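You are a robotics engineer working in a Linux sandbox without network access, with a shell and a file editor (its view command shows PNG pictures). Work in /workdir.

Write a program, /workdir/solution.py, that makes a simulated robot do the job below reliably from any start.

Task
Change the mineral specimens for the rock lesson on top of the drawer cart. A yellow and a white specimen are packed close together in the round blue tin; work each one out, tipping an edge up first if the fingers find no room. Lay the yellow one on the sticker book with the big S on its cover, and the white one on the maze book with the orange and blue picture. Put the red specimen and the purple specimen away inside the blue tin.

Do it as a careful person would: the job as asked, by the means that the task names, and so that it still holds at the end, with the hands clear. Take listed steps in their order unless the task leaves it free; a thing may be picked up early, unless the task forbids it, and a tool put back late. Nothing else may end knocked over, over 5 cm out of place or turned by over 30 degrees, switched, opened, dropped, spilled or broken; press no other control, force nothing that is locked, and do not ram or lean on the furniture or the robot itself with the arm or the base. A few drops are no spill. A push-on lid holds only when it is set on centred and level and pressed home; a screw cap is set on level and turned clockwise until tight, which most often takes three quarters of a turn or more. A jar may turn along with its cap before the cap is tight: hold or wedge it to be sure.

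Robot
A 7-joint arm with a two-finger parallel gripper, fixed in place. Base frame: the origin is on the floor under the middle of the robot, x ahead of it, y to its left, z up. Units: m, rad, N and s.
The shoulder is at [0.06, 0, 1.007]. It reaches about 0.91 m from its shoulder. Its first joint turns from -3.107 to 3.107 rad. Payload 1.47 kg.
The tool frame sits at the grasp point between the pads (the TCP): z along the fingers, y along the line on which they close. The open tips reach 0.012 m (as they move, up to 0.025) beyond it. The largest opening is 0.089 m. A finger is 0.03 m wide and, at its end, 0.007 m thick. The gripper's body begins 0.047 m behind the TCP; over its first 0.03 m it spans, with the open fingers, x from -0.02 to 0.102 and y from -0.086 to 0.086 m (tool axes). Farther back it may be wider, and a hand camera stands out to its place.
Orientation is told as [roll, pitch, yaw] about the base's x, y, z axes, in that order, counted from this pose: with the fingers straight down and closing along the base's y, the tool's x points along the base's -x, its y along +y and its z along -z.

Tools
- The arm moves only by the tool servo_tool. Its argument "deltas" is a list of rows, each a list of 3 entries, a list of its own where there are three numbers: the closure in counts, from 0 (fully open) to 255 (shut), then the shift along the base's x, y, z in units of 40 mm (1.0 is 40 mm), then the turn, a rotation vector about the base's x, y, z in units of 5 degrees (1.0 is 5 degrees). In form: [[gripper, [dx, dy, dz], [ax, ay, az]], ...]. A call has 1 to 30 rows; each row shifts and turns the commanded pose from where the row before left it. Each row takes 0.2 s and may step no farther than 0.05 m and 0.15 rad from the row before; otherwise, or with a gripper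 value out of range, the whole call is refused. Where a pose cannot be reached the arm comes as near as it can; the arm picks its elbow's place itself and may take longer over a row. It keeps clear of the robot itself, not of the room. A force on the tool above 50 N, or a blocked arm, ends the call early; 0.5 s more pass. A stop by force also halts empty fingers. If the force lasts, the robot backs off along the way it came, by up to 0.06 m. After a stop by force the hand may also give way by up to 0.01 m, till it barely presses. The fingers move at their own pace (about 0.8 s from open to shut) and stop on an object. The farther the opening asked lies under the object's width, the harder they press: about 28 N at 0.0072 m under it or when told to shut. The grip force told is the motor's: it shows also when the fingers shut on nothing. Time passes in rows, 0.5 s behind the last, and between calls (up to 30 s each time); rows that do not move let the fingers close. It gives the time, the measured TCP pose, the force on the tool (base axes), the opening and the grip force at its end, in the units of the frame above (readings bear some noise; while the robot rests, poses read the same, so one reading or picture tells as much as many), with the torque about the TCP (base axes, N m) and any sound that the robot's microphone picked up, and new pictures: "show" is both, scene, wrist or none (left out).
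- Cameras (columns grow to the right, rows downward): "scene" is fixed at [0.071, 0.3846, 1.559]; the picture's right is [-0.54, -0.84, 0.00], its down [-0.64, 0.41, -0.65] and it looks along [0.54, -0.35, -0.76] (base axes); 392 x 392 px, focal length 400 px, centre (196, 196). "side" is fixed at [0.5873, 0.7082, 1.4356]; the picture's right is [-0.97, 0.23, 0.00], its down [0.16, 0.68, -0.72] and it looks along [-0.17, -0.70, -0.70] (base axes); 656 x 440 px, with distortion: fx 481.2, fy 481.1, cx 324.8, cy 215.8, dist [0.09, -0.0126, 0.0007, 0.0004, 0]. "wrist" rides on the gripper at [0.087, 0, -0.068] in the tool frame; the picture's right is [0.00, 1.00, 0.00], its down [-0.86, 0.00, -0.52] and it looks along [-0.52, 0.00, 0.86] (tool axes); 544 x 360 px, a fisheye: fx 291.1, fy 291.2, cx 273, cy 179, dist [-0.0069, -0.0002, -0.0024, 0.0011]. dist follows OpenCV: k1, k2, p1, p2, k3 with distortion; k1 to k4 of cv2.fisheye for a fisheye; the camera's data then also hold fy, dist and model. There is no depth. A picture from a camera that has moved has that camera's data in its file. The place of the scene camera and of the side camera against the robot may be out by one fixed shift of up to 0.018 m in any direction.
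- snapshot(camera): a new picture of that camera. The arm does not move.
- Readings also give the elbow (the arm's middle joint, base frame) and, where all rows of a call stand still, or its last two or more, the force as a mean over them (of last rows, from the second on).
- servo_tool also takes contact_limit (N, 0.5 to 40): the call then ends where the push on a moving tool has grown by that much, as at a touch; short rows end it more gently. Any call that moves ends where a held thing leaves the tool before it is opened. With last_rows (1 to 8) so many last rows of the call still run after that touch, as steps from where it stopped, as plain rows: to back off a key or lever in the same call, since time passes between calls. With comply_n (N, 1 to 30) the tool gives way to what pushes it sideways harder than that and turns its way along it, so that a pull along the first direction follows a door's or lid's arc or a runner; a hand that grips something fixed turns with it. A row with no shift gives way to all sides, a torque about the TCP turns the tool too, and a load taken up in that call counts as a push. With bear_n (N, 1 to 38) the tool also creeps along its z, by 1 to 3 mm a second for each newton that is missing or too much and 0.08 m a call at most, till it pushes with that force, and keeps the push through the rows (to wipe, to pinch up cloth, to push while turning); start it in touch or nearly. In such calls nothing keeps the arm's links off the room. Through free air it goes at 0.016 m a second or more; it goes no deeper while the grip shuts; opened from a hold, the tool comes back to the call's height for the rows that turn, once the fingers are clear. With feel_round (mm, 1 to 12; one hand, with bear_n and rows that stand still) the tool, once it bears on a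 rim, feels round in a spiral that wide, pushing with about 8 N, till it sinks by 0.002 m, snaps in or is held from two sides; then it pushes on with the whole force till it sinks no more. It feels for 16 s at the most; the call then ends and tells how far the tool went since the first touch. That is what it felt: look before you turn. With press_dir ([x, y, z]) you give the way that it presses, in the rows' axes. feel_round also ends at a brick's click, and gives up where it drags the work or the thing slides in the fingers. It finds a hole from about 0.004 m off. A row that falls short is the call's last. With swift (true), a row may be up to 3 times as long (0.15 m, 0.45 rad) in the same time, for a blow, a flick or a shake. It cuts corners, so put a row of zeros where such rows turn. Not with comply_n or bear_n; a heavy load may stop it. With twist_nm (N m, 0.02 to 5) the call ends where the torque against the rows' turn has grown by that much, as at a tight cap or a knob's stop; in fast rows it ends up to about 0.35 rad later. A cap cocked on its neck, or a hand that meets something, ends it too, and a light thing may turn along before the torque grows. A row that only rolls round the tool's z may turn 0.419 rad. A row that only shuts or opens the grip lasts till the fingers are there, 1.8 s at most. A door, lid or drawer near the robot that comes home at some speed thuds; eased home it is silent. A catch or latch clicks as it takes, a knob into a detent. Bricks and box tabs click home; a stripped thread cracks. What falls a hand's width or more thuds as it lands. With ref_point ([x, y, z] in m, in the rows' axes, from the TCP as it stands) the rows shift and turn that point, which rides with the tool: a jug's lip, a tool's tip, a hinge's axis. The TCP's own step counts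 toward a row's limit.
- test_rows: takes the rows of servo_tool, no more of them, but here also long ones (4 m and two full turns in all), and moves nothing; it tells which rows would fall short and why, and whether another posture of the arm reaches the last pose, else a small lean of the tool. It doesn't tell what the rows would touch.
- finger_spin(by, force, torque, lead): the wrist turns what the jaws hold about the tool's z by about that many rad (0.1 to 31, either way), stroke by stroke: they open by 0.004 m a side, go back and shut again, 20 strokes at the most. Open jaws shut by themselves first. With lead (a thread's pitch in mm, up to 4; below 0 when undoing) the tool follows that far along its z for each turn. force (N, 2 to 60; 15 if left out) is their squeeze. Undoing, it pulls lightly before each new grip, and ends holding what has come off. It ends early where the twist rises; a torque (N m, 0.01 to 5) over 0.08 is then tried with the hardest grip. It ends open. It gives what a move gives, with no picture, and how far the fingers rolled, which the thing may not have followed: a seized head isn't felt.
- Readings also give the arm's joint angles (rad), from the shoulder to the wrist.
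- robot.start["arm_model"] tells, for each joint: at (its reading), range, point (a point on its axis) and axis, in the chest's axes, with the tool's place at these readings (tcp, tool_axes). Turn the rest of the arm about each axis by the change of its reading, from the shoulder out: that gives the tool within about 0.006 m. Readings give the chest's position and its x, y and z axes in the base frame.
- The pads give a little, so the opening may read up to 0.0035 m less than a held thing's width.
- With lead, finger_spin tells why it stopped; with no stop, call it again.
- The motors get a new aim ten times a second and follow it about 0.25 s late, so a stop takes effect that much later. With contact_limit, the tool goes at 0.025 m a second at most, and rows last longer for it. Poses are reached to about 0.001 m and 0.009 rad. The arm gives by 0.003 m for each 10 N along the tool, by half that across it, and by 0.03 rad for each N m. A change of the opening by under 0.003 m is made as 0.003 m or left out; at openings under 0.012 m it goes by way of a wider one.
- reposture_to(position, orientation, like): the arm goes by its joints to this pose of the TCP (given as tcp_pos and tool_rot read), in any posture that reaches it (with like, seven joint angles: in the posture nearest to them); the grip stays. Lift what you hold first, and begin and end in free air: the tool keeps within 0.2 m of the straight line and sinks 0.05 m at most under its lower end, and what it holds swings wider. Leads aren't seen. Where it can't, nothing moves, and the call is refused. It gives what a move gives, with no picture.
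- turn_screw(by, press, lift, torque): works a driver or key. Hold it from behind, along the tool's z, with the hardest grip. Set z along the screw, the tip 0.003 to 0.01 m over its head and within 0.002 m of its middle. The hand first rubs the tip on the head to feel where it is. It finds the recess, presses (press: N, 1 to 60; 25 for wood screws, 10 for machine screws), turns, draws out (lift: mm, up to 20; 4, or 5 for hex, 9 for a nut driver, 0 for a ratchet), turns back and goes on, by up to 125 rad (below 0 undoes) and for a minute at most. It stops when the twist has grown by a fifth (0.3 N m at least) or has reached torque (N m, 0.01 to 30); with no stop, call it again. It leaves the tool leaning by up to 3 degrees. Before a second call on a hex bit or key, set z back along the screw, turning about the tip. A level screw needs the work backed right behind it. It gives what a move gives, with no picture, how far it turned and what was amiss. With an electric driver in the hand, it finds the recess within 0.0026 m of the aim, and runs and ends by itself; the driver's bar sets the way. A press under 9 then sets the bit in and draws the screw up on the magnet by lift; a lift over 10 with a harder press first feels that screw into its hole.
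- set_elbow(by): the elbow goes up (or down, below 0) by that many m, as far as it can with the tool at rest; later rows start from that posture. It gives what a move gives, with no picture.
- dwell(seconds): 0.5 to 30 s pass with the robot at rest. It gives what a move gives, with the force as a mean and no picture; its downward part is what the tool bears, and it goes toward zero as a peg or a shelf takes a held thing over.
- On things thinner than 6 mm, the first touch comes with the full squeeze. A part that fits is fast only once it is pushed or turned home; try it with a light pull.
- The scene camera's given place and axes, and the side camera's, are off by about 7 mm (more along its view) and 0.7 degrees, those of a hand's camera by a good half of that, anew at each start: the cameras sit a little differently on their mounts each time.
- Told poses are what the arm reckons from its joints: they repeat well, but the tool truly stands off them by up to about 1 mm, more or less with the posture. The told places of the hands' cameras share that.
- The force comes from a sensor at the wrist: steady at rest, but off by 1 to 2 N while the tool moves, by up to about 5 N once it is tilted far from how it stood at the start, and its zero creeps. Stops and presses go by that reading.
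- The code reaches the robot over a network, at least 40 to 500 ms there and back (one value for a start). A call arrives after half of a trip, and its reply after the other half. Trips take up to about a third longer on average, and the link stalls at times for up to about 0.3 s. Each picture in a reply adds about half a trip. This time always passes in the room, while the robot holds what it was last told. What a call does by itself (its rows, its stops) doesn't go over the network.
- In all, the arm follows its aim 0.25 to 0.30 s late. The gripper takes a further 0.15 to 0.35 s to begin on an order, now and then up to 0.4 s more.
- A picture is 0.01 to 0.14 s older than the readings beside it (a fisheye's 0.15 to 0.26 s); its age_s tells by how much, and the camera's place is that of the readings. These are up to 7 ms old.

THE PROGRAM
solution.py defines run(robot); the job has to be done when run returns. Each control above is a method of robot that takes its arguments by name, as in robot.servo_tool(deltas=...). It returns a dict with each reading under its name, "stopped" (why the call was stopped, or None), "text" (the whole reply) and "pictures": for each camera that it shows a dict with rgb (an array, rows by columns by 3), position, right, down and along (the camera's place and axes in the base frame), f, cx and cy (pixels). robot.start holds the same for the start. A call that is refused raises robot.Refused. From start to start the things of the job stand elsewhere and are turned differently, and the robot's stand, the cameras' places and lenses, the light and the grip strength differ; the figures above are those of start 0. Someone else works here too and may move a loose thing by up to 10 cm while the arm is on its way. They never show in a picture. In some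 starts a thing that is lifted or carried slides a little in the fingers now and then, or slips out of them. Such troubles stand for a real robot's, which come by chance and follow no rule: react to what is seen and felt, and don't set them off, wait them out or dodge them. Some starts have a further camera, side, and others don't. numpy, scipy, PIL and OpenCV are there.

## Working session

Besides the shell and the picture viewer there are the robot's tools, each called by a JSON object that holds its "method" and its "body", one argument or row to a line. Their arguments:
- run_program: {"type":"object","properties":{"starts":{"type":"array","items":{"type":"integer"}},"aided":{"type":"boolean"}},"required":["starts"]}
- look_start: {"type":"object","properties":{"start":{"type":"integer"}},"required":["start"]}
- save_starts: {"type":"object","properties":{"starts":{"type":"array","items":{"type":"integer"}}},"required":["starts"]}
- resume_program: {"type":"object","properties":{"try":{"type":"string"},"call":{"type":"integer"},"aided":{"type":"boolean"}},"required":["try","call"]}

Start 0 reads:
time_s: 0.0
tcp_pos: [0.399, -0.1638, 1.1047]
tool_rot: [0.0, 0.0, 0.0]
ft_force: [0.0, 0.0, 0.0]
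ft_torque: [0.0, 0.0, 0.0]
gripper_width: 0.0888
finger_force: 0.0
joint angles: [-0.654, -0.342, 0.164, 1.984, 0.056, 1.494, 2.637]
elbow: [0.026, 0.0368, 1.2999]
chest position: [-0.0, -0.0, 1.007]
chest axes: [[1.0, 0.0, 0.0], [0.0, 1.0, 0.0], [0.0, 0.0, 1.0]]
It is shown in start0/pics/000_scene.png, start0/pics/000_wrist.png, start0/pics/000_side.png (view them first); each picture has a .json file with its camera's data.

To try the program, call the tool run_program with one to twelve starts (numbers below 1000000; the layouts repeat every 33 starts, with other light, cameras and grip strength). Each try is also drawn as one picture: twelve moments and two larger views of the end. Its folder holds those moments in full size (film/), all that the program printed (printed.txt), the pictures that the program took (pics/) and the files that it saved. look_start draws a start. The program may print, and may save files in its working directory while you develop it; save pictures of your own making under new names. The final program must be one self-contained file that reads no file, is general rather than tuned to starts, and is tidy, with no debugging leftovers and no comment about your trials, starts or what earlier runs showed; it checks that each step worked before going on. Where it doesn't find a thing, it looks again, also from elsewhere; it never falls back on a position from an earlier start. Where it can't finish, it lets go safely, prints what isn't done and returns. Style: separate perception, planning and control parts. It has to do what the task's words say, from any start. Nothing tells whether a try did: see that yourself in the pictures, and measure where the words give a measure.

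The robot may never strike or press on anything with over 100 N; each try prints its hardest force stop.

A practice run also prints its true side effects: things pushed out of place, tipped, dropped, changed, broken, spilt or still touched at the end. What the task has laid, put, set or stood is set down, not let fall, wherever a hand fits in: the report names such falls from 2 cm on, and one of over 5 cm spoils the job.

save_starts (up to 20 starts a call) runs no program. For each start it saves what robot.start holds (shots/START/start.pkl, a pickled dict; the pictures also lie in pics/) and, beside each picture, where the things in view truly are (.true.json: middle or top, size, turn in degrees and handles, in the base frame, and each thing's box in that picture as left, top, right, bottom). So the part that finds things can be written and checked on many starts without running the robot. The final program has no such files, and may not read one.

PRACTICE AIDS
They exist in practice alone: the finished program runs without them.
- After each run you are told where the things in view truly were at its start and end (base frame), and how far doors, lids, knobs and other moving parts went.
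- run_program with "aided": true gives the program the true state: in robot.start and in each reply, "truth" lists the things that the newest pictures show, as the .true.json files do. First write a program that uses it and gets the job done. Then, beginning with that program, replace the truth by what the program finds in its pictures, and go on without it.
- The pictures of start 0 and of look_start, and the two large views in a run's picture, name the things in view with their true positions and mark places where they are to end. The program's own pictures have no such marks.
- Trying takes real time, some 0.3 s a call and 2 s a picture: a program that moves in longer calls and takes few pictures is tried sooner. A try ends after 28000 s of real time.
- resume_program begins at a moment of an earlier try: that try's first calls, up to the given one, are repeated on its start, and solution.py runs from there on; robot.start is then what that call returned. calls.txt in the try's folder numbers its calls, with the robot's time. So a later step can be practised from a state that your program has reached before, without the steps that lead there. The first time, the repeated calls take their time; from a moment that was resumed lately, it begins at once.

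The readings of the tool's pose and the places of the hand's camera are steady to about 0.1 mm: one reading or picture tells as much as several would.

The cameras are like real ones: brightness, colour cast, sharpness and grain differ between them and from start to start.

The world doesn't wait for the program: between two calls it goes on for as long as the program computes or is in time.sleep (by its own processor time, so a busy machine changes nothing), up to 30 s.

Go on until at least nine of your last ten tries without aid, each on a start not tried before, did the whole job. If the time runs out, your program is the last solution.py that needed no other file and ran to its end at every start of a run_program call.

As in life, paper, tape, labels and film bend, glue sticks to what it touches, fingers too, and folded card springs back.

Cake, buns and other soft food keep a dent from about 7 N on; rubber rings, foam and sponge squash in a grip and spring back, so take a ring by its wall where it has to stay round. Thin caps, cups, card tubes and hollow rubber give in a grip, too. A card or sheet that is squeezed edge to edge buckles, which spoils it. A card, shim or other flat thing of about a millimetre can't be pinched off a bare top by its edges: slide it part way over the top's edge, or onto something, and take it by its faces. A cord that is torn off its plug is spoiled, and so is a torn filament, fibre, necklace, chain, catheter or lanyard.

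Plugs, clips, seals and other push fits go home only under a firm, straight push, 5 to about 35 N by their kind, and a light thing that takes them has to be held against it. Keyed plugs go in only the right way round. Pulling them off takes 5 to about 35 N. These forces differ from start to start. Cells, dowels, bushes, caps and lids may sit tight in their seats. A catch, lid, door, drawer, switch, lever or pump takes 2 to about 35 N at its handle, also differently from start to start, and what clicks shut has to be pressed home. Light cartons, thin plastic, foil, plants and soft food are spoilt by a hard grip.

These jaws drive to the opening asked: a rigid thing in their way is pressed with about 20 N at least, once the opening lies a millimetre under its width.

```bash
cd /workdir; ls -laR . | head -50; cat start0/pics/*.json; nproc; free -g; python3 -c "import cv2, numpy, scipy; print(cv2.__version__, numpy.__version__, scipy.__version__)"; pip list 2>/dev/null | head -80
```

```text
.:
total 16
drwxr-xr-x  4 agent agent 4096 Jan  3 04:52 .
drwxr-xr-x 22 root  root  4096 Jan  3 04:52 ..
drwxr-xr-x  2 agent agent 4096 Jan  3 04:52 pics
drwxr-xr-x  3 agent agent 4096 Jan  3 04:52 start0

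./pics:
total 8
drwxr-xr-x 2 agent agent 4096 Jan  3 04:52 .
drwxr-xr-x 4 agent agent 4096 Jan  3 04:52 ..

./start0:
total 12
drwxr-xr-x 3 agent agent 4096 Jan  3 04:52 .
drwxr-xr-x 4 agent agent 4096 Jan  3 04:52 ..
drwxr-xr-x 2 agent agent 4096 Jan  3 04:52 pics

./start0/pics:
total 1028
drwxr-xr-x 2 agent agent   4096 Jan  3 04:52 .
drwxr-xr-x 3 agent agent   4096 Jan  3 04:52 ..
-rw-r--r-- 1 agent agent    195 Jan  1  1970 000_scene.json
-rw-r--r-- 1 agent agent 275453 Jan  1  1970 000_scene.png
-rw-r--r-- 1 agent agent    272 Jan  1  1970 000_side.json
-rw-r--r-- 1 agent agent 466254 Jan  1  1970 000_side.png
-rw-r--r-- 1 agent agent    275 Jan  1  1970 000_wrist.json
-rw-r--r-- 1 agent agent 283929 Jan  1  1970 000_wrist.png
{"position": [0.071, 0.3846, 1.559], "right": [-0.539, -0.8423, 0.0], "down": [-0.6432, 0.4117, -0.6456], "along": [0.5438, -0.348, -0.7637], "f": 400.2, "cx": 196.0, "cy": 196.0, "age_s": 0.103}{"position": [0.5873, 0.7082, 1.4356], "right": [-0.972, 0.2349, 0.0], "down": [0.1639, 0.678, -0.7166], "along": [-0.1684, -0.6965, -0.6975], "f": 481.2, "cx": 324.8, "cy": 215.8, "fy": 481.1, "dist": [0.09, -0.0126, 0.0007, 0.0004, 0], "model": "radial", "age_s": 0.093}{"position": [0.3117, -0.1634, 1.1726], "right": [0.001, 1.0, -0.0004], "down": [0.8552, -0.0006, 0.5182], "along": [0.5182, -0.0009, -0.8552], "f": 291.1, "cx": 273.0, "cy": 179.0, "fy": 291.2, "dist": [-0.0069, -0.0002, -0.0024, 0.0011], "model": "fisheye", "age_s": 0.228}2
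               total        used        free      shared  buff/cache   available
Mem:               3           0           3           0           0           3
Swap:              0           0           0
4.12.0 2.3.5 1.16.1
```

View /workdir/start0/pics/000_scene.png

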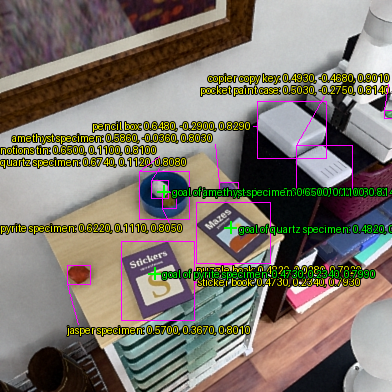

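View /workdir/start0/pics/000_wrist.png

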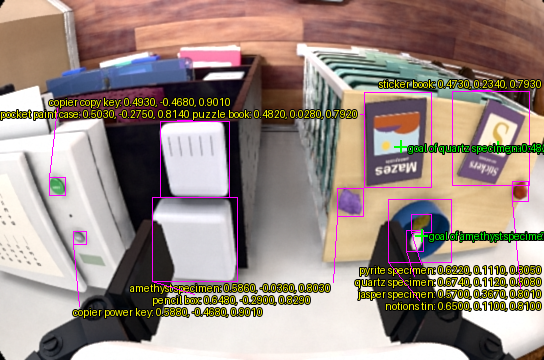

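View /workdir/start0/pics/000_side.png

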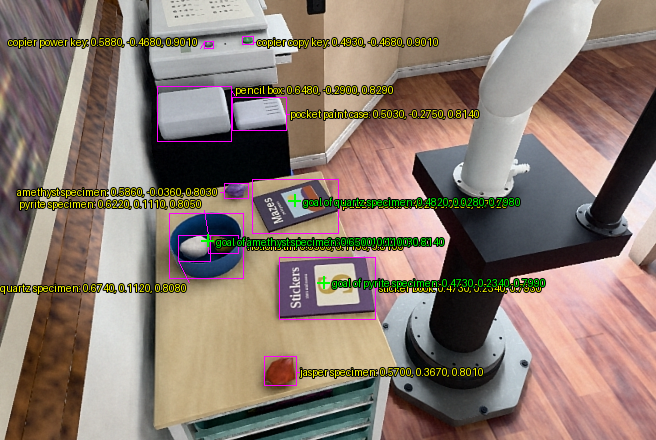

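{"method": "save_starts", "body": {
  "starts": [0,1,2,3,4,5,6,7,8,9,10,11,12,13,14,15,16,17,18,19]
}}

```text
shots/0: start.pkl, pics/000_scene.true.json, pics/000_wrist.true.json, pics/000_side.true.json
shots/1: start.pkl, pics/000_scene.true.json, pics/000_wrist.true.json, pics/000_side.true.json
shots/2: start.pkl, pics/000_scene.true.json, pics/000_wrist.true.json, pics/000_side.true.json
shots/3: start.pkl, pics/000_scene.true.json, pics/000_wrist.true.json, pics/000_side.true.json
shots/4: start.pkl, pics/000_scene.true.json, pics/000_wrist.true.json, pics/000_side.true.json
shots/5: start.pkl, pics/000_scene.true.json, pics/000_wrist.true.json, pics/000_side.true.json
shots/6: start.pkl, pics/000_scene.true.json, pics/000_wrist.true.json, pics/000_side.true.json
shots/7: start.pkl, pics/000_scene.true.json, pics/000_wrist.true.json, pics/000_side.true.json
shots/8: start.pkl, pics/000_scene.true.json, pics/000_wrist.true.json, pics/000_side.true.json
shots/9: start.pkl, pics/000_scene.true.json, pics/000_wrist.true.json, pics/000_side.true.json
shots/10: start.pkl, pics/000_scene.true.json, pics/000_wrist.true.json, pics/000_side.true.json
shots/11: start.pkl, pics/000_scene.true.json, pics/000_wrist.true.json, pics/000_side.true.json
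shots/12: start.pkl, pics/000_scene.true.json, pics/000_wrist.true.json, pics/000_side.true.json
shots/13: start.pkl, pics/000_scene.true.json, pics/000_wrist.true.json, pics/000_side.true.json
shots/14: start.pkl, pics/000_scene.true.json, pics/000_wrist.true.json, pics/000_side.true.json
shots/15: start.pkl, pics/000_scene.true.json, pics/000_wrist.true.json, pics/000_side.true.json
shots/16: start.pkl, pics/000_scene.true.json, pics/000_wrist.true.json, pics/000_side.true.json
shots/17: start.pkl, pics/000_scene.true.json, pics/000_wrist.true.json, pics/000_side.true.json
shots/18: start.pkl, pics/000_scene.true.json, pics/000_wrist.true.json, pics/000_side.true.json
shots/19: start.pkl, pics/000_scene.true.json, pics/000_wrist.true.json, pics/000_side.true.json
```

```bash
cd /workdir; ls -R shots/0; cat shots/0/pics/000_scene.true.json; echo; python3 -c "
import pickle
d=pickle.load(open('shots/0/start.pkl','rb'))
for k,v in d.items():
    if k=='pictures':
        for c,p in v.items():
            print(c,{a:(b if a!='rgb' else b.shape) for a,b in p.items()})
    else: print(k,repr(v))
"
```

```text
shots/0:
pics
start.pkl

shots/0/pics:
000_scene.json
000_scene.png
000_scene.true.json
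000_side.json
000_side.png
000_side.true.json
000_wrist.json
000_wrist.png
000_wrist.true.json
{"time_s": 0.0, "things": [{"name": "pyrite specimen", "centre": [0.622, 0.111, 0.805], "size": [0.051, 0.035, 0.023], "yaw": 180.0, "tilt": 0, "foot_top_z": [0.794, 0.816], "box": [162, 192, 176, 208]}, {"name": "sticker book", "centre": [0.473, 0.234, 0.793], "size": [0.11, 0.15, 0.006], "yaw": -100.0, "tilt": 0, "foot_top_z": [0.79, 0.796], "box": [121, 241, 194, 320]}, {"name": "quartz specimen", "centre": [0.674, 0.112, 0.808], "size": [0.054, 0.035, 0.029], "yaw": -180.0, "tilt": 0, "foot_top_z": [0.794, 0.823], "box": [151, 180, 168, 198]}, {"name": "puzzle book", "centre": [0.482, 0.028, 0.792], "size": [0.1, 0.14, 0.005], "yaw": -80.0, "tilt": 0, "foot_top_z": [0.79, 0.795], "box": [196, 202, 270, 263]}, {"name": "jasper specimen", "centre": [0.57, 0.367, 0.801], "size": [0.051, 0.041, 0.021], "yaw": 32.0, "tilt": 0, "foot_top_z": [0.79, 0.811], "box": [67, 265, 90, 284]}, {"name": "notions tin", "centre": [0.65, 0.11, 0.81], "size": [0.12, 0.117, 0.04], "yaw": 180.0, "tilt": 0, "foot_top_z": [0.79, 0.83], "box": [139, 171, 189, 219]}, {"name": "amethyst specimen", "centre": [0.586, -0.036, 0.803], "size": [0.049, 0.04, 0.027], "yaw": -177.0, "tilt": 0, "foot_top_z": [0.79, 0.817], "box": [219, 182, 238, 196]}, {"name": "pocket paint case", "centre": [0.503, -0.275, 0.814], "size": [0.09, 0.115, 0.028], "yaw": -90.0, "tilt": 0, "foot_top_z": [0.8, 0.828], "box": [296, 145, 352, 189]}, {"name": "copier copy key", "centre": [0.493, -0.468, 0.901], "handles": [[0.493, -0.468, 0.904]], "moves": "slides", "axis": [0.0, 0.0, -1.0], "now": -0.0, "shut_open": [0.0, 0.003], "box": [384, 110, 392, 118]}, {"name": "pencil box", "centre": [0.648, -0.29, 0.829], "size": [0.12, 0.15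, 0.058], "yaw": -90.0, "tilt": 0, "foot_top_z": [0.8, 0.858], "box": [257, 101, 326, 158]}, {"name": "copier power key", "centre": [0.588, -0.468, 0.901], "handles": [[0.588, -0.468, 0.904]], "moves": "slides", "axis": [0.0, 0.0, -1.0], "now": -0.0, "shut_open": [0.0, 0.003]}]}
stopped None
text 'time_s: 0.0\ntcp_pos: [0.399, -0.1638, 1.1047]\ntool_rot: [0.0, 0.0, 0.0]\nft_force: [0.0, 0.0, 0.0]\nft_torque: [0.0, 0.0, 0.0]\ngripper_width: 0.0888\nfinger_force: 0.0\njoint angles: [-0.654, -0.342, 0.164, 1.984, 0.056, 1.494, 2.637]\nelbow: [0.026, 0.0368, 1.2999]\nchest position: [-0.0, -0.0, 1.007]\nchest axes: [[1.0, 0.0, 0.0], [0.0, 1.0, 0.0], [0.0, 0.0, 1.0]]'
time_s 0.0
tcp_pos [0.399, -0.1638, 1.1047]
tool_rot [0.0, 0.0, 0.0]
ft_force [0.0, 0.0, 0.0]
ft_torque [0.0, 0.0, 0.0]
gripper_width 0.0888
finger_force 0.0
joint angles [-0.654, -0.342, 0.164, 1.984, 0.056, 1.494, 2.637]
elbow [0.026, 0.0368, 1.2999]
chest position [-0.0, -0.0, 1.007]
chest axes [[1.0, 0.0, 0.0], [0.0, 1.0, 0.0], [0.0, 0.0, 1.0]]
scene {'position': array([0.071 , 0.3846, 1.559 ]), 'right': array([-0.539 , -0.8423,  0.    ]), 'down': array([-0.6432,  0.4117, -0.6456]), 'along': array([ 0.5438, -0.348 , -0.7637]), 'f': 400.2, 'cx': 196.0, 'cy': 196.0, 'age_s': 0.103, 'rgb': (392, 392, 3)}
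wrist {'position': array([ 0.3117, -0.1634,  1.1726]), 'right': array([ 1.e-03,  1.e+00, -4.e-04]), 'down': array([ 8.552e-01, -6.000e-04,  5.182e-01]), 'along': array([ 0.5182, -0.0009, -0.8552]), 'f': 291.1, 'cx': 273.0, 'cy': 179.0, 'fy': 291.2, 'dist': array([-0.0069, -0.0002, -0.0024,  0.0011]), 'model': 'fisheye', 'age_s': 0.228, 'rgb': (360, 544, 3)}
side {'position': array([0.5873, 0.7082, 1.4356]), 'right': array([-0.972 ,  0.2349,  0.    ]), 'down': array([ 0.1639,  0.678 , -0.7166]), 'along': array([-0.1684, -0.6965, -0.6975]), 'f': 481.2, 'cx': 324.8, 'cy': 215.8, 'fy': 481.1, 'dist': array([ 0.09  , -0.0126,  0.0007,  0.0004,  0.    ]), 'model': 'radial', 'age_s': 0.093, 'rgb': (440, 656, 3)}
arm_model {'at': [-0.65432, -0.34174, 0.16389, 1.98479, 0.05515, 1.49453, 2.63754], 'range': [[-3.05433, 3.05433], [-2.02458, 2.05949], [-3.05433, 3.05433], [-0.05236, 3.15905], [-3.05433, 3.05433], [-1.65806, 3.10669], [-3.05433, 3.05433]], 'point': [[0.06, 0.0, 0.0], [0.06, 0.0, 0.0], [-0.0179, 0.0598, 0.2761], [0.026, 0.0368, 0.2934], [0.3323, -0.1272, 0.3445], [0.3323, -0.1272, 0.3445], [0.3989, -0.1639, 0.2475]], 'axis': [[0.0, 0.0, 1.0], [0.6087, 0.7934, 0.0], [-0.2659, 0.204, 0.9422], [0.4786, 0.8763, -0.0547], [0.8731, -0.4816, -0.0763], [0.483, 0.8756, 0.0003], [0.0001, 0.0003, -1.0]], 'slides': [False, False, False, False, False, False, False], 'tcp': [0.3989, -0.1639, 0.0977], 'tool_axes': [[-1.0, 0.0001, -0.0001], [0.0001, 1.0, 0.0003], [0.0001, 0.0003, -1.0]]}
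```

```bash
cd /workdir; cat > summ.py <<'E'
import pickle,json,glob,sys,os
import numpy as np
for s in sorted(int(x) for x in os.listdir('shots')):
    d=pickle.load(open(f'shots/{s}/start.pkl','rb'))
    T={}
    for f in glob.glob(f'shots/{s}/pics/*.true.json'):
        for t in json.load(open(f))['things']:
            T.setdefault(t['name'],t); T[t['name']].setdefault('cams',[]).append(f.split('_')[-1][:2])
    print('==',s,d['tcp_pos'],d['tool_rot'],d['chest position'],list(d['pictures']),[ (p['rgb'].shape,round(p['f'])) for p in d['pictures'].values()], d['pictures']['scene']['position'])
    for n,t in sorted(T.items()):
        print('   ',n,t.get('centre'),t.get('size'),t.get('yaw'),t.get('tilt'),t.get('foot_top_z'),t['cams'])
E
python3 summ.py
```

```text
== 0 [0.399, -0.1638, 1.1047] [0.0, 0.0, 0.0] [-0.0, -0.0, 1.007] ['scene', 'wrist', 'side'] [((392, 392, 3), 400), ((360, 544, 3), 291), ((440, 656, 3), 481)] [0.071  0.3846 1.559 ]
    amethyst specimen [0.586, -0.036, 0.803] [0.049, 0.04, 0.027] -177.0 0 [0.79, 0.817] ['wr', 'si', 'sc']
    copier copy key [0.493, -0.468, 0.901] None None None None ['wr', 'si', 'sc']
    copier power key [0.588, -0.468, 0.901] None None None None ['wr', 'si', 'sc']
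    jasper specimen [0.57, 0.367, 0.801] [0.051, 0.041, 0.021] 32.0 0 [0.79, 0.811] ['wr', 'si', 'sc']
    notions tin [0.65, 0.11, 0.81] [0.12, 0.117, 0.04] 180.0 0 [0.79, 0.83] ['wr', 'si', 'sc']
    pencil box [0.648, -0.29, 0.829] [0.12, 0.15, 0.058] -90.0 0 [0.8, 0.858] ['wr', 'si', 'sc']
    pocket paint case [0.503, -0.275, 0.814] [0.09, 0.115, 0.028] -90.0 0 [0.8, 0.828] ['wr', 'si', 'sc']
    puzzle book [0.482, 0.028, 0.792] [0.1, 0.14, 0.005] -80.0 0 [0.79, 0.795] ['wr', 'si', 'sc']
    pyrite specimen [0.622, 0.111, 0.805] [0.051, 0.035, 0.023] 180.0 0 [0.794, 0.816] ['wr', 'si', 'sc']
    quartz specimen [0.674, 0.112, 0.808] [0.054, 0.035, 0.029] -180.0 0 [0.794, 0.823] ['wr', 'si', 'sc']
    sticker book [0.473, 0.234, 0.793] [0.11, 0.15, 0.006] -100.0 0 [0.79, 0.796] ['wr', 'si', 'sc']
== 1 [0.4547, -0.219, 1.0438] [0.002, 0.0, 0.0] [-0.0, 0.0, 1.0069] ['scene', 'wrist', 'side'] [((392, 392, 3), 431), ((360, 544, 3), 291), ((440, 656, 3), 587)] [0.416  0.552  1.5623]
    amethyst specimen [0.581, -0.039, 0.803] [0.049, 0.04, 0.027] 18.0 0 [0.79, 0.817] ['wr', 'si', 'sc']
    copier copy key [0.393, -0.468, 0.901] None None None None ['wr', 'si', 'sc']
    copier power key [0.488, -0.468, 0.901] None None None None ['wr', 'si', 'sc']
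    jasper specimen [0.599, 0.237, 0.801] [0.051, 0.041, 0.021] -109.0 0 [0.79, 0.811] ['wr', 'si', 'sc']
    notions tin [0.55, 0.134, 0.81] [0.12, 0.117, 0.04] 180.0 0 [0.79, 0.83] ['wr', 'si', 'sc']
    pencil box [0.548, -0.29, 0.829] [0.12, 0.15, 0.058] -90.0 0 [0.8, 0.858] ['wr', 'si', 'sc']
    pocket paint case [0.403, -0.275, 0.814] [0.09, 0.115, 0.028] -90.0 0 [0.8, 0.828] ['wr', 'si', 'sc']
    puzzle book [0.377, -0.004, 0.792] [0.1, 0.14, 0.005] -168.0 0 [0.79, 0.795] ['wr', 'si', 'sc']
    pyrite specimen [0.522, 0.134, 0.805] [0.051, 0.035, 0.023] 180.0 0 [0.794, 0.816] ['wr', 'si', 'sc']
    quartz specimen [0.574, 0.135, 0.808] [0.054, 0.035, 0.029] 180.0 0 [0.794, 0.823] ['wr', 'si', 'sc']
    sticker book [0.392, 0.275, 0.793] [0.11, 0.15, 0.006] -175.0 0 [0.79, 0.796] ['wr', 'si', 'sc']
== 2 [0.1726, 0.3179, 1.1421] [-0.002, 0.002, 0.002] [0.0, 0.0001, 1.007] ['scene', 'wrist', 'side'] [((392, 392, 3), 501), ((360, 544, 3), 291), ((440, 656, 3), 530)] [ 0.437  -0.4939  1.4002]
    amethyst specimen [0.486, -0.007, 0.803] [0.049, 0.04, 0.027] -9.0 0 [0.79, 0.817] ['wr', 'si', 'sc']
    jasper specimen [0.675, 0.33, 0.801] [0.051, 0.041, 0.021] -105.0 0 [0.79, 0.811] ['wr', 'si', 'sc']
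    notions tin [0.629, 0.17, 0.81] [0.12, 0.117, 0.04] 180.0 0 [0.79, 0.83] ['wr', 'si', 'sc']
    puzzle book [0.484, 0.105, 0.792] [0.1, 0.14, 0.005] -96.0 0 [0.79, 0.795] ['wr', 'si', 'sc']
    pyrite specimen [0.601, 0.171, 0.805] [0.051, 0.035, 0.023] 180.0 0 [0.794, 0.816] ['wr', 'si', 'sc']
    quartz specimen [0.653, 0.172, 0.808] [0.054, 0.035, 0.029] -180.0 0 [0.794, 0.823] ['wr', 'si', 'sc']
    sticker book [0.465, 0.331, 0.793] [0.11, 0.15, 0.006] -172.0 0 [0.79, 0.796] ['wr', 'si', 'sc']
== 3 [0.3893, -0.0422, 1.0711] [0.002, 0.002, -0.002] [0.0001, -0.0, 1.0069] ['scene', 'wrist', 'side'] [((392, 392, 3), 427), ((360, 544, 3), 291), ((440, 656, 3), 578)] [-0.0045  0.5469  1.4817]
    amethyst specimen [0.53, -0.037, 0.803] [0.049, 0.04, 0.027] -138.0 0 [0.79, 0.817] ['wr', 'si', 'sc']
    cart crayon drawer [0.508, 0.165, 0.704] None None None None ['wr', 'si', 'sc']
    jasper specimen [0.663, 0.319, 0.801] [0.051, 0.041, 0.021] 96.0 0 [0.79, 0.811] ['wr', 'si', 'sc']
    notions tin [0.6, 0.215, 0.81] [0.12, 0.117, 0.04] 180.0 0 [0.79, 0.83] ['wr', 'si', 'sc']
    pencil box [0.598, -0.29, 0.829] [0.12, 0.15, 0.058] -90.0 0 [0.8, 0.858] ['wr', 'si', 'sc']
    pocket paint case [0.453, -0.275, 0.814] [0.09, 0.115, 0.028] -90.0 0 [0.8, 0.828] ['wr', 'si', 'sc']
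    puzzle book [0.452, 0.081, 0.792] [0.1, 0.14, 0.005] 14.0 0 [0.79, 0.795] ['wr', 'si', 'sc']
    pyrite specimen [0.573, 0.215, 0.805] [0.051, 0.035, 0.023] 180.0 0 [0.794, 0.816] ['wr', 'si', 'sc']
    quartz specimen [0.624, 0.216, 0.808] [0.054, 0.035, 0.029] 180.0 0 [0.794, 0.823] ['wr', 'si', 'sc']
    sticker book [0.399, 0.318, 0.793] [0.11, 0.15, 0.006] -1.0 0 [0.79, 0.796] ['wr', 'si', 'sc']
== 4 [0.3908, 0.0298, 1.0513] [0.0, 0.0, 0.0] [-0.0002, -0.0, 1.0071] ['scene', 'wrist', 'side'] [((392, 392, 3), 469), ((360, 544, 3), 291), ((440, 656, 3), 586)] [0.3477 0.81   1.3259]
    amethyst specimen [0.606, 0.04, 0.803] [0.049, 0.04, 0.027] -175.0 0 [0.79, 0.817] ['wr', 'si', 'sc']
    cart crayon drawer [0.508, 0.165, 0.704] None None None None ['wr', 'si', 'sc']
    jasper specimen [0.56, 0.357, 0.801] [0.051, 0.041, 0.021] 140.0 0 [0.79, 0.811] ['wr', 'si', 'sc']
    notions tin [0.6, 0.223, 0.81] [0.12, 0.117, 0.04] 180.0 0 [0.79, 0.83] ['wr', 'si', 'sc']
    pencil box [0.598, -0.29, 0.829] [0.12, 0.15, 0.058] -90.0 0 [0.8, 0.858] ['wr', 'si', 'sc']
    pocket paint case [0.453, -0.275, 0.814] [0.09, 0.115, 0.028] -90.0 0 [0.8, 0.828] ['wr', 'si', 'sc']
    puzzle book [0.428, 0.09, 0.792] [0.1, 0.14, 0.005] -54.0 0 [0.79, 0.795] ['wr', 'si', 'sc']
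    pyrite specimen [0.573, 0.223, 0.805] [0.051, 0.035, 0.023] 180.0 0 [0.794, 0.816] ['wr', 'si', 'sc']
    quartz specimen [0.624, 0.224, 0.808] [0.054, 0.035, 0.029] 180.0 0 [0.794, 0.823] ['wr', 'si', 'sc']
    sticker book [0.425, 0.337, 0.793] [0.11, 0.15, 0.006] -112.0 0 [0.79, 0.796] ['wr', 'si', 'sc']
== 5 [0.3994, 0.1205, 1.0744] [-0.002, -0.002, 0.0] [0.0001, 0.0001, 1.0069] ['scene', 'wrist', 'side'] [((392, 392, 3), 446), ((360, 544, 3), 291), ((440, 656, 3), 587)] [-0.0684  0.5277  1.3559]
    amethyst specimen [0.635, 0.007, 0.803] [0.049, 0.04, 0.027] 29.0 0 [0.79, 0.817] ['wr', 'si', 'sc']
    cart crayon drawer [0.508, 0.165, 0.704] None None None None ['wr', 'si', 'sc']
    jasper specimen [0.454, 0.347, 0.801] [0.051, 0.041, 0.021] -133.0 0 [0.79, 0.811] ['wr', 'si', 'sc']
    notions tin [0.6, 0.117, 0.81] [0.12, 0.117, 0.04] 180.0 0 [0.79, 0.83] ['wr', 'si', 'sc']
    puzzle book [0.421, 0.077, 0.792] [0.1, 0.14, 0.005] 90.0 0 [0.79, 0.795] ['wr', 'si', 'sc']
    pyrite specimen [0.572, 0.117, 0.805] [0.051, 0.035, 0.023] 180.0 0 [0.794, 0.816] ['wr', 'si', 'sc']
    quartz specimen [0.624, 0.118, 0.808] [0.054, 0.035, 0.029] 180.0 0 [0.794, 0.823] ['wr', 'si', 'sc']
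    sticker book [0.422, 0.243, 0.793] [0.11, 0.15, 0.006] 88.0 0 [0.79, 0.796] ['wr', 'si', 'sc']
== 6 [0.389, -0.0489, 1.0638] [0.0, 0.0, -0.002] [0.0001, 0.0001, 1.007] ['scene', 'wrist', 'side'] [((392, 392, 3), 414), ((360, 544, 3), 291), ((440, 656, 3), 587)] [0.3494 0.7904 1.4863]
    amethyst specimen [0.616, 0.074, 0.803] [0.049, 0.04, 0.027] 53.0 0 [0.79, 0.817] ['wr', 'si', 'sc']
    copier copy key [0.443, -0.418, 0.901] None None None None ['wr', 'si', 'sc']
    copier power key [0.538, -0.418, 0.901] None None None None ['wr', 'si', 'sc']
    jasper specimen [0.65, 0.412, 0.801] [0.051, 0.041, 0.021] -6.0 0 [0.79, 0.811] ['wr', 'si', 'sc']
    notions tin [0.6, 0.271, 0.81] [0.12, 0.117, 0.04] 180.0 0 [0.79, 0.83] ['wr', 'si', 'sc']
    pencil box [0.598, -0.24, 0.829] [0.12, 0.15, 0.058] -90.0 0 [0.8, 0.858] ['wr', 'si', 'sc']
    pocket paint case [0.453, -0.225, 0.814] [0.09, 0.115, 0.028] -90.0 0 [0.8, 0.828] ['wr', 'si', 'sc']
    puzzle book [0.454, 0.108, 0.792] [0.1, 0.14, 0.005] -169.0 0 [0.79, 0.795] ['wr', 'si', 'sc']
    pyrite specimen [0.573, 0.271, 0.805] [0.051, 0.035, 0.023] 180.0 0 [0.794, 0.816] ['wr', 'si', 'sc']
    quartz specimen [0.624, 0.272, 0.808] [0.054, 0.035, 0.029] 180.0 0 [0.794, 0.823] ['wr', 'si', 'sc']
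    sticker book [0.412, 0.365, 0.793] [0.11, 0.15, 0.006] 12.0 0 [0.79, 0.796] ['wr', 'si', 'sc']
== 7 [0.3641, 0.1428, 1.0946] [-0.002, 0.002, 0.0] [0.0001, 0.0001, 1.0072] ['scene', 'wrist', 'side'] [((392, 392, 3), 475), ((360, 544, 3), 291), ((440, 656, 3), 527)] [0.5488 0.6267 1.5616]
    amethyst specimen [0.539, 0.173, 0.803] [0.049, 0.04, 0.027] 125.0 0 [0.79, 0.817] ['wr', 'si', 'sc']
    cart crayon drawer [0.558, 0.165, 0.704] None None None None ['wr', 'si', 'sc']
    jasper specimen [0.694, 0.283, 0.801] [0.051, 0.041, 0.021] -161.0 0 [0.79, 0.811] ['wr', 'si', 'sc']
    notions tin [0.65, 0.124, 0.81] [0.12, 0.117, 0.04] 180.0 0 [0.79, 0.83] ['wr', 'si', 'sc']
    puzzle book [0.471, 0.009, 0.792] [0.1, 0.14, 0.005] -115.0 0 [0.79, 0.795] ['wr', 'si', 'sc']
    pyrite specimen [0.622, 0.124, 0.805] [0.051, 0.035, 0.023] 180.0 0 [0.794, 0.816] ['wr', 'si', 'sc']
    quartz specimen [0.674, 0.125, 0.808] [0.054, 0.035, 0.029] 180.0 0 [0.794, 0.823] ['wr', 'si', 'sc']
    sticker book [0.504, 0.307, 0.793] [0.11, 0.15, 0.006] -172.0 0 [0.79, 0.796] ['wr', 'si', 'sc']
== 8 [0.379, -0.0722, 1.0626] [0.0, 0.0, 0.0] [-0.0, -0.0001, 1.007] ['scene', 'wrist', 'side'] [((392, 392, 3), 482), ((360, 544, 3), 291), ((440, 656, 3), 587)] [0.0977 0.7625 1.3637]
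    amethyst specimen [0.484, 0.248, 0.803] [0.049, 0.04, 0.027] -177.0 0 [0.79, 0.817] ['wr', 'si', 'sc']
    cart crayon drawer [0.508, 0.165, 0.704] None None None None ['wr', 'si', 'sc']
    copier copy key [0.443, -0.468, 0.901] None None None None ['wr', 'si', 'sc']
    jasper specimen [0.667, 0.358, 0.801] [0.051, 0.041, 0.021] 17.0 0 [0.79, 0.811] ['wr', 'si', 'sc']
    notions tin [0.6, 0.227, 0.81] [0.12, 0.117, 0.04] 180.0 0 [0.79, 0.83] ['wr', 'si', 'sc']
    pencil box [0.598, -0.29, 0.829] [0.12, 0.15, 0.058] -90.0 0 [0.8, 0.858] ['wr', 'si', 'sc']
    pocket paint case [0.453, -0.275, 0.814] [0.09, 0.115, 0.028] -90.0 0 [0.8, 0.828] ['wr', 'si', 'sc']
    puzzle book [0.403, 0.077, 0.792] [0.1, 0.14, 0.005] 5.0 0 [0.79, 0.795] ['wr', 'si', 'sc']
    pyrite specimen [0.573, 0.227, 0.805] [0.051, 0.035, 0.023] 180.0 0 [0.794, 0.816] ['wr', 'si', 'sc']
    quartz specimen [0.624, 0.228, 0.808] [0.054, 0.035, 0.029] 180.0 0 [0.794, 0.823] ['wr', 'si', 'sc']
    sticker book [0.455, 0.347, 0.793] [0.11, 0.15, 0.006] -82.0 0 [0.79, 0.796] ['wr', 'si', 'sc']
== 9 [0.2168, 0.323, 1.086] [0.002, -0.002, 0.0] [-0.0, 0.0001, 1.007] ['scene', 'wrist', 'side'] [((392, 392, 3), 406), ((360, 544, 3), 291), ((440, 656, 3), 511)] [0.5962 0.6606 1.479 ]
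    amethyst specimen [0.621, -0.073, 0.803] [0.049, 0.04, 0.027] 54.0 0 [0.79, 0.817] ['wr', 'si', 'sc']
    jasper specimen [0.671, 0.281, 0.801] [0.051, 0.041, 0.021] 10.0 0 [0.79, 0.811] ['wr', 'si', 'sc']
    notions tin [0.65, 0.161, 0.81] [0.12, 0.117, 0.04] 180.0 0 [0.79, 0.83] ['wr', 'si', 'sc']
    puzzle book [0.451, -0.029, 0.792] [0.1, 0.14, 0.005] -173.0 0 [0.79, 0.795] ['wr', 'si', 'sc']
    pyrite specimen [0.622, 0.161, 0.805] [0.051, 0.035, 0.023] 180.0 0 [0.794, 0.816] ['wr', 'si', 'sc']
    quartz specimen [0.674, 0.162, 0.808] [0.054, 0.035, 0.029] 180.0 0 [0.794, 0.823] ['wr', 'si', 'sc']
    sticker book [0.505, 0.281, 0.793] [0.11, 0.15, 0.006] -82.0 0 [0.79, 0.796] ['wr', 'si', 'sc']
== 10 [0.3842, 0.2575, 1.0577] [-0.002, -0.002, 0.003] [-0.0001, -0.0001, 1.0069] ['scene', 'wrist', 'side'] [((392, 392, 3), 441), ((360, 544, 3), 291), ((440, 656, 3), 587)] [ 0.4445 -0.3675  1.5951]
    amethyst specimen [0.431, -0.078, 0.803] [0.049, 0.04, 0.027] -146.0 0 [0.79, 0.817] ['wr', 'si', 'sc']
    cart crayon drawer [0.508, 0.115, 0.704] None None None None ['wr', 'si', 'sc']
    jasper specimen [0.625, 0.309, 0.801] [0.051, 0.041, 0.021] 138.0 0 [0.79, 0.811] ['wr', 'si', 'sc']
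    notions tin [0.6, 0.168, 0.81] [0.12, 0.117, 0.04] 180.0 0 [0.79, 0.83] ['wr', 'si', 'sc']
    puzzle book [0.426, 0.11, 0.792] [0.1, 0.14, 0.005] 112.0 0 [0.79, 0.795] ['wr', 'si', 'sc']
    pyrite specimen [0.573, 0.168, 0.805] [0.051, 0.035, 0.023] 180.0 0 [0.794, 0.816] ['wr', 'si', 'sc']
    quartz specimen [0.624, 0.169, 0.808] [0.054, 0.035, 0.029] 180.0 0 [0.794, 0.823] ['wr', 'si', 'sc']
    sticker book [0.455, 0.288, 0.793] [0.11, 0.15, 0.006] -82.0 0 [0.79, 0.796] ['wr', 'si', 'sc']
== 11 [0.2855, 0.394, 1.1185] [0.0, 0.0, -0.002] [0.0001, 0.0001, 1.0072] ['scene', 'wrist', 'side'] [((392, 392, 3), 538), ((360, 544, 3), 291), ((440, 656, 3), 573)] [0.3724 0.7744 1.4305]
    amethyst specimen [0.635, -0.058, 0.803] [0.049, 0.04, 0.027] -167.0 0 [0.79, 0.817] ['wr', 'si', 'sc']
    jasper specimen [0.673, 0.265, 0.801] [0.051, 0.041, 0.021] -82.0 0 [0.79, 0.811] ['wr', 'si', 'sc']
    notions tin [0.696, 0.12, 0.81] [0.12, 0.117, 0.04] 180.0 0 [0.79, 0.83] ['wr', 'si', 'sc']
    puzzle book [0.523, -0.006, 0.792] [0.1, 0.14, 0.005] -176.0 0 [0.79, 0.795] ['wr', 'si', 'sc']
    pyrite specimen [0.668, 0.12, 0.805] [0.051, 0.035, 0.023] 180.0 0 [0.794, 0.816] ['wr', 'si', 'sc']
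    quartz specimen [0.72, 0.121, 0.808] [0.054, 0.035, 0.029] 180.0 0 [0.794, 0.823] ['wr', 'si', 'sc']
    sticker book [0.536, 0.153, 0.793] [0.11, 0.15, 0.006] -78.0 0 [0.79, 0.796] ['wr', 'si', 'sc']
== 12 [0.4086, -0.2169, 1.0741] [-0.002, 0.0, 0.0] [-0.0, -0.0001, 1.007] ['scene', 'wrist', 'side'] [((392, 392, 3), 410), ((360, 544, 3), 291), ((440, 656, 3), 587)] [0.0285 0.5704 1.4943]
    amethyst specimen [0.646, -0.029, 0.803] [0.049, 0.04, 0.027] 136.0 0 [0.79, 0.817] ['wr', 'si', 'sc']
    copier copy key [0.443, -0.468, 0.901] None None None None ['wr', 'si', 'sc']
    copier power key [0.538, -0.468, 0.901] None None None None ['wr', 'si', 'sc']
    jasper specimen [0.665, 0.331, 0.801] [0.051, 0.041, 0.021] 76.0 0 [0.79, 0.811] ['wr', 'si', 'sc']
    notions tin [0.571, 0.17, 0.81] [0.12, 0.117, 0.04] 180.0 0 [0.79, 0.83] ['wr', 'si', 'sc']
    pencil box [0.598, -0.29, 0.829] [0.12, 0.15, 0.058] -90.0 0 [0.8, 0.858] ['wr', 'si', 'sc']
    pocket paint case [0.453, -0.275, 0.814] [0.09, 0.115, 0.028] -90.0 0 [0.8, 0.828] ['wr', 'si', 'sc']
    puzzle book [0.426, 0.105, 0.792] [0.1, 0.14, 0.005] -96.0 0 [0.79, 0.795] ['wr', 'si', 'sc']
    pyrite specimen [0.543, 0.171, 0.805] [0.051, 0.035, 0.023] 180.0 0 [0.794, 0.816] ['wr', 'si', 'sc']
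    quartz specimen [0.595, 0.172, 0.808] [0.054, 0.035, 0.029] -180.0 0 [0.794, 0.823] ['wr', 'si', 'sc']
    sticker book [0.414, 0.321, 0.793] [0.11, 0.15, 0.006] 163.0 0 [0.79, 0.796] ['wr', 'si', 'sc']
== 13 [0.3342, 0.2494, 1.1439] [-0.002, 0.0, -0.002] [0.0001, 0.0002, 1.007] ['scene', 'wrist', 'side'] [((392, 392, 3), 538), ((360, 544, 3), 291), ((440, 656, 3), 522)] [ 0.2469 -0.6831  1.6372]
    amethyst specimen [0.609, 0.014, 0.803] [0.049, 0.04, 0.027] 97.0 0 [0.79, 0.817] ['wr', 'si', 'sc']
    jasper specimen [0.426, 0.159, 0.801] [0.051, 0.041, 0.021] 4.0 0 [0.79, 0.811] ['wr', 'si', 'sc']
    notions tin [0.55, 0.119, 0.81] [0.12, 0.117, 0.04] 180.0 0 [0.79, 0.83] ['wr', 'si', 'sc']
    puzzle book [0.39, 0.039, 0.792] [0.1, 0.14, 0.005] -15.0 0 [0.79, 0.795] ['wr', 'si', 'sc']
    pyrite specimen [0.522, 0.119, 0.805] [0.051, 0.035, 0.023] 180.0 0 [0.794, 0.816] ['wr', 'si', 'sc']
    quartz specimen [0.574, 0.12, 0.808] [0.054, 0.035, 0.029] 180.0 0 [0.794, 0.823] ['wr', 'si', 'sc']
    sticker book [0.371, 0.318, 0.793] [0.11, 0.15, 0.006] -169.0 0 [0.79, 0.796] ['wr', 'si', 'sc']
== 14 [0.3785, -0.0724, 1.1415] [0.0, 0.0, -0.001] [0.0, -0.0001, 1.007] ['scene', 'wrist', 'side'] [((392, 392, 3), 418), ((360, 544, 3), 291), ((440, 656, 3), 587)] [0.4151 0.6643 1.4708]
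    amethyst specimen [0.573, -0.092, 0.803] [0.049, 0.04, 0.027] 101.0 0 [0.79, 0.817] ['wr', 'si', 'sc']
    jasper specimen [0.687, 0.238, 0.801] [0.051, 0.041, 0.021] -15.0 0 [0.79, 0.811] ['wr', 'si', 'sc']
    notions tin [0.612, 0.12, 0.81] [0.12, 0.117, 0.04] 180.0 0 [0.79, 0.83] ['wr', 'si', 'sc']
    pocket paint case [0.503, -0.325, 0.814] [0.09, 0.115, 0.028] -90.0 0 [0.8, 0.828] ['wr', 'si', 'sc']
    puzzle book [0.484, -0.004, 0.792] [0.1, 0.14, 0.005] -5.0 0 [0.79, 0.795] ['wr', 'si', 'sc']
    pyrite specimen [0.584, 0.12, 0.805] [0.051, 0.035, 0.023] 180.0 0 [0.794, 0.816] ['wr', 'si', 'sc']
    quartz specimen [0.636, 0.121, 0.808] [0.054, 0.035, 0.029] 180.0 0 [0.794, 0.823] ['wr', 'si', 'sc']
    sticker book [0.47, 0.264, 0.793] [0.11, 0.15, 0.006] 1.0 0 [0.79, 0.796] ['wr', 'si', 'sc']
== 15 [0.3555, 0.3988, 1.1315] [0.0, 0.0, 0.0] [0.0, -0.0002, 1.007] ['scene', 'wrist', 'side'] [((392, 392, 3), 441), ((360, 544, 3), 291), ((440, 656, 3), 559)] [-0.153   0.496   1.4112]
    amethyst specimen [0.576, 0.032, 0.803] [0.049, 0.04, 0.027] 61.0 0 [0.79, 0.817] ['wr', 'si', 'sc']
    jasper specimen [0.594, 0.338, 0.801] [0.051, 0.041, 0.021] 94.0 0 [0.79, 0.811] ['wr', 'si', 'sc']
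    notions tin [0.517, 0.17, 0.81] [0.12, 0.117, 0.04] 180.0 0 [0.79, 0.83] ['wr', 'si', 'sc']
    puzzle book [0.372, 0.105, 0.792] [0.1, 0.14, 0.005] -96.0 0 [0.79, 0.795] ['wr', 'si', 'sc']
    pyrite specimen [0.489, 0.171, 0.805] [0.051, 0.035, 0.023] 180.0 0 [0.794, 0.816] ['wr', 'si', 'sc']
    quartz specimen [0.541, 0.172, 0.808] [0.054, 0.035, 0.029] -180.0 0 [0.794, 0.823] ['wr', 'si', 'sc']
    sticker book [0.372, 0.29, 0.793] [0.11, 0.15, 0.006] -82.0 0 [0.79, 0.796] ['wr', 'si', 'sc']
== 16 [0.3905, 0.0271, 1.1274] [0.002, 0.002, -0.002] [0.0, -0.0001, 1.0071] ['scene', 'wrist', 'side'] [((392, 392, 3), 463), ((360, 544, 3), 291), ((440, 656, 3), 587)] [0.3307 0.5903 1.565 ]
    amethyst specimen [0.617, 0.019, 0.803] [0.049, 0.04, 0.027] -65.0 0 [0.79, 0.817] ['wr', 'si', 'sc']
    jasper specimen [0.543, 0.343, 0.801] [0.051, 0.041, 0.021] 176.0 0 [0.79, 0.811] ['wr', 'si', 'sc']
    notions tin [0.55, 0.142, 0.81] [0.12, 0.117, 0.04] 180.0 0 [0.79, 0.83] ['wr', 'si', 'sc']
    pocket paint case [0.403, -0.275, 0.814] [0.09, 0.115, 0.028] -90.0 0 [0.8, 0.828] ['wr', 'si', 'sc']
    puzzle book [0.393, 0.024, 0.792] [0.1, 0.14, 0.005] -9.0 0 [0.79, 0.795] ['wr', 'si', 'sc']
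    pyrite specimen [0.522, 0.143, 0.805] [0.051, 0.035, 0.023] 180.0 0 [0.794, 0.816] ['wr', 'si', 'sc']
    quartz specimen [0.574, 0.144, 0.808] [0.054, 0.035, 0.029] -180.0 0 [0.794, 0.823] ['wr', 'si', 'sc']
    sticker book [0.378, 0.237, 0.793] [0.11, 0.15, 0.006] 65.0 0 [0.79, 0.796] ['wr', 'si', 'sc']
== 17 [0.4205, -0.1941, 1.1219] [-0.002, -0.002, -0.002] [-0.0002, 0.0001, 1.007] ['scene', 'wrist', 'side'] [((392, 392, 3), 456), ((360, 544, 3), 291), ((440, 656, 3), 587)] [-0.0157  0.5744  1.461 ]
    amethyst specimen [0.611, -0.027, 0.803] [0.049, 0.04, 0.027] 82.0 0 [0.79, 0.817] ['wr', 'si', 'sc']
    copier copy key [0.443, -0.468, 0.901] None None None None ['wr', 'si', 'sc']
    copier power key [0.538, -0.468, 0.901] None None None None ['wr', 'si', 'sc']
    jasper specimen [0.654, 0.344, 0.801] [0.051, 0.041, 0.021] -17.0 0 [0.79, 0.811] ['wr', 'si', 'sc']
    notions tin [0.561, 0.17, 0.81] [0.12, 0.117, 0.04] 180.0 0 [0.79, 0.83] ['wr', 'si', 'sc']
    pencil box [0.598, -0.29, 0.829] [0.12, 0.15, 0.058] -90.0 0 [0.8, 0.858] ['wr', 'si', 'sc']
    pocket paint case [0.453, -0.275, 0.814] [0.09, 0.115, 0.028] -90.0 0 [0.8, 0.828] ['wr', 'si', 'sc']
    puzzle book [0.416, 0.105, 0.792] [0.1, 0.14, 0.005] -96.0 0 [0.79, 0.795] ['wr', 'si', 'sc']
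    pyrite specimen [0.533, 0.171, 0.805] [0.051, 0.035, 0.023] 180.0 0 [0.794, 0.816] ['wr', 'si', 'sc']
    quartz specimen [0.585, 0.172, 0.808] [0.054, 0.035, 0.029] -180.0 0 [0.794, 0.823] ['wr', 'si', 'sc']
    sticker book [0.425, 0.325, 0.793] [0.11, 0.15, 0.006] -11.0 0 [0.79, 0.796] ['wr', 'si', 'sc']
== 18 [0.2563, 0.2841, 1.0429] [0.0, 0.0, 0.0] [0.0, -0.0001, 1.0071] ['scene', 'wrist', 'side'] [((392, 392, 3), 538), ((360, 544, 3), 291), ((440, 656, 3), 587)] [ 0.5603 -0.8185  1.5106]
    amethyst specimen [0.458, 0.006, 0.803] [0.049, 0.04, 0.027] 166.0 0 [0.79, 0.817] ['wr', 'si', 'sc']
    jasper specimen [0.601, 0.289, 0.801] [0.051, 0.041, 0.021] 98.0 0 [0.79, 0.811] ['wr', 'si', 'sc']
    notions tin [0.6, 0.174, 0.81] [0.12, 0.117, 0.04] 180.0 0 [0.79, 0.83] ['wr', 'si', 'sc']
    puzzle book [0.593, -0.021, 0.792] [0.1, 0.14, 0.005] -56.0 0 [0.79, 0.795] ['wr', 'si', 'sc']
    pyrite specimen [0.573, 0.174, 0.805] [0.051, 0.035, 0.023] 180.0 0 [0.794, 0.816] ['wr', 'si', 'sc']
    quartz specimen [0.624, 0.175, 0.808] [0.054, 0.035, 0.029] 180.0 0 [0.794, 0.823] ['wr', 'si', 'sc']
    sticker book [0.424, 0.244, 0.793] [0.11, 0.15, 0.006] 57.0 0 [0.79, 0.796] ['wr', 'si', 'sc']
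== 19 [0.4301, 0.0019, 1.1402] [0.002, -0.002, -0.002] [0.0001, 0.0001, 1.0071] ['scene', 'wrist', 'side'] [((392, 392, 3), 470), ((360, 544, 3), 291), ((440, 656, 3), 587)] [0.4476 0.6518 1.5573]
    amethyst specimen [0.535, -0.002, 0.803] [0.049, 0.04, 0.027] -74.0 0 [0.79, 0.817] ['wr', 'si', 'sc']
    jasper specimen [0.62, 0.331, 0.801] [0.051, 0.041, 0.021] 28.0 0 [0.79, 0.811] ['wr', 'si', 'sc']
    notions tin [0.566, 0.17, 0.81] [0.12, 0.117, 0.04] 180.0 0 [0.79, 0.83] ['wr', 'si', 'sc']
    pocket paint case [0.453, -0.275, 0.814] [0.09, 0.115, 0.028] -90.0 0 [0.8, 0.828] ['wr', 'si', 'sc']
    puzzle book [0.421, 0.105, 0.792] [0.1, 0.14, 0.005] -96.0 0 [0.79, 0.795] ['wr', 'si', 'sc']
    pyrite specimen [0.539, 0.17, 0.805] [0.051, 0.035, 0.023] 180.0 0 [0.794, 0.816] ['wr', 'si', 'sc']
    quartz specimen [0.59, 0.171, 0.808] [0.054, 0.035, 0.029] 180.0 0 [0.794, 0.823] ['wr', 'si', 'sc']
    sticker book [0.504, 0.326, 0.793] [0.11, 0.15, 0.006] 167.0 0 [0.79, 0.796] ['wr', 'si', 'sc']
```

```bash
cd /workdir; mkdir -p v; cat > mont.py <<'E'
import sys,cv2,numpy as np
def mont(files,out,cols,scale=1.0,labels=None):
    ims=[cv2.imread(f) if isinstance(f,str) else f for f in files]
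    ims=[cv2.resize(i,None,fx=scale,fy=scale,interpolation=cv2.INTER_CUBIC if scale>1 else cv2.INTER_AREA) for i in ims]
    h=max(i.shape[0] for i in ims);w=max(i.shape[1] for i in ims)
    rows=(len(ims)+cols-1)//cols
    M=np.zeros((rows*h,cols*w,3),np.uint8)
    for k,i in enumerate(ims):
        i=i.copy()
        if labels: 
            cv2.putText(i,str(labels[k]),(4,16),0,0.5,(0,0,0),3);cv2.putText(i,str(labels[k]),(4,16),0,0.5,(0,255,255),1)
        M[k//cols*h:k//cols*h+i.shape[0],k%cols*w:k%cols*w+i.shape[1]]=i
    cv2.imwrite(out,M)
E
python3 -c "
from mont import *
mont([f'shots/{s}/pics/000_scene.png' for s in range(20)],'v/sc.png',5,1,list(range(20)))
mont([f'shots/{s}/pics/000_wrist.png' for s in range(12)],'v/wr.png',3,1,list(range(20)))
mont([f'shots/{s}/pics/000_side.png' for s in range(12)],'v/si.png',3,.85,list(range(20)))
"
```

```text
(no output)
```

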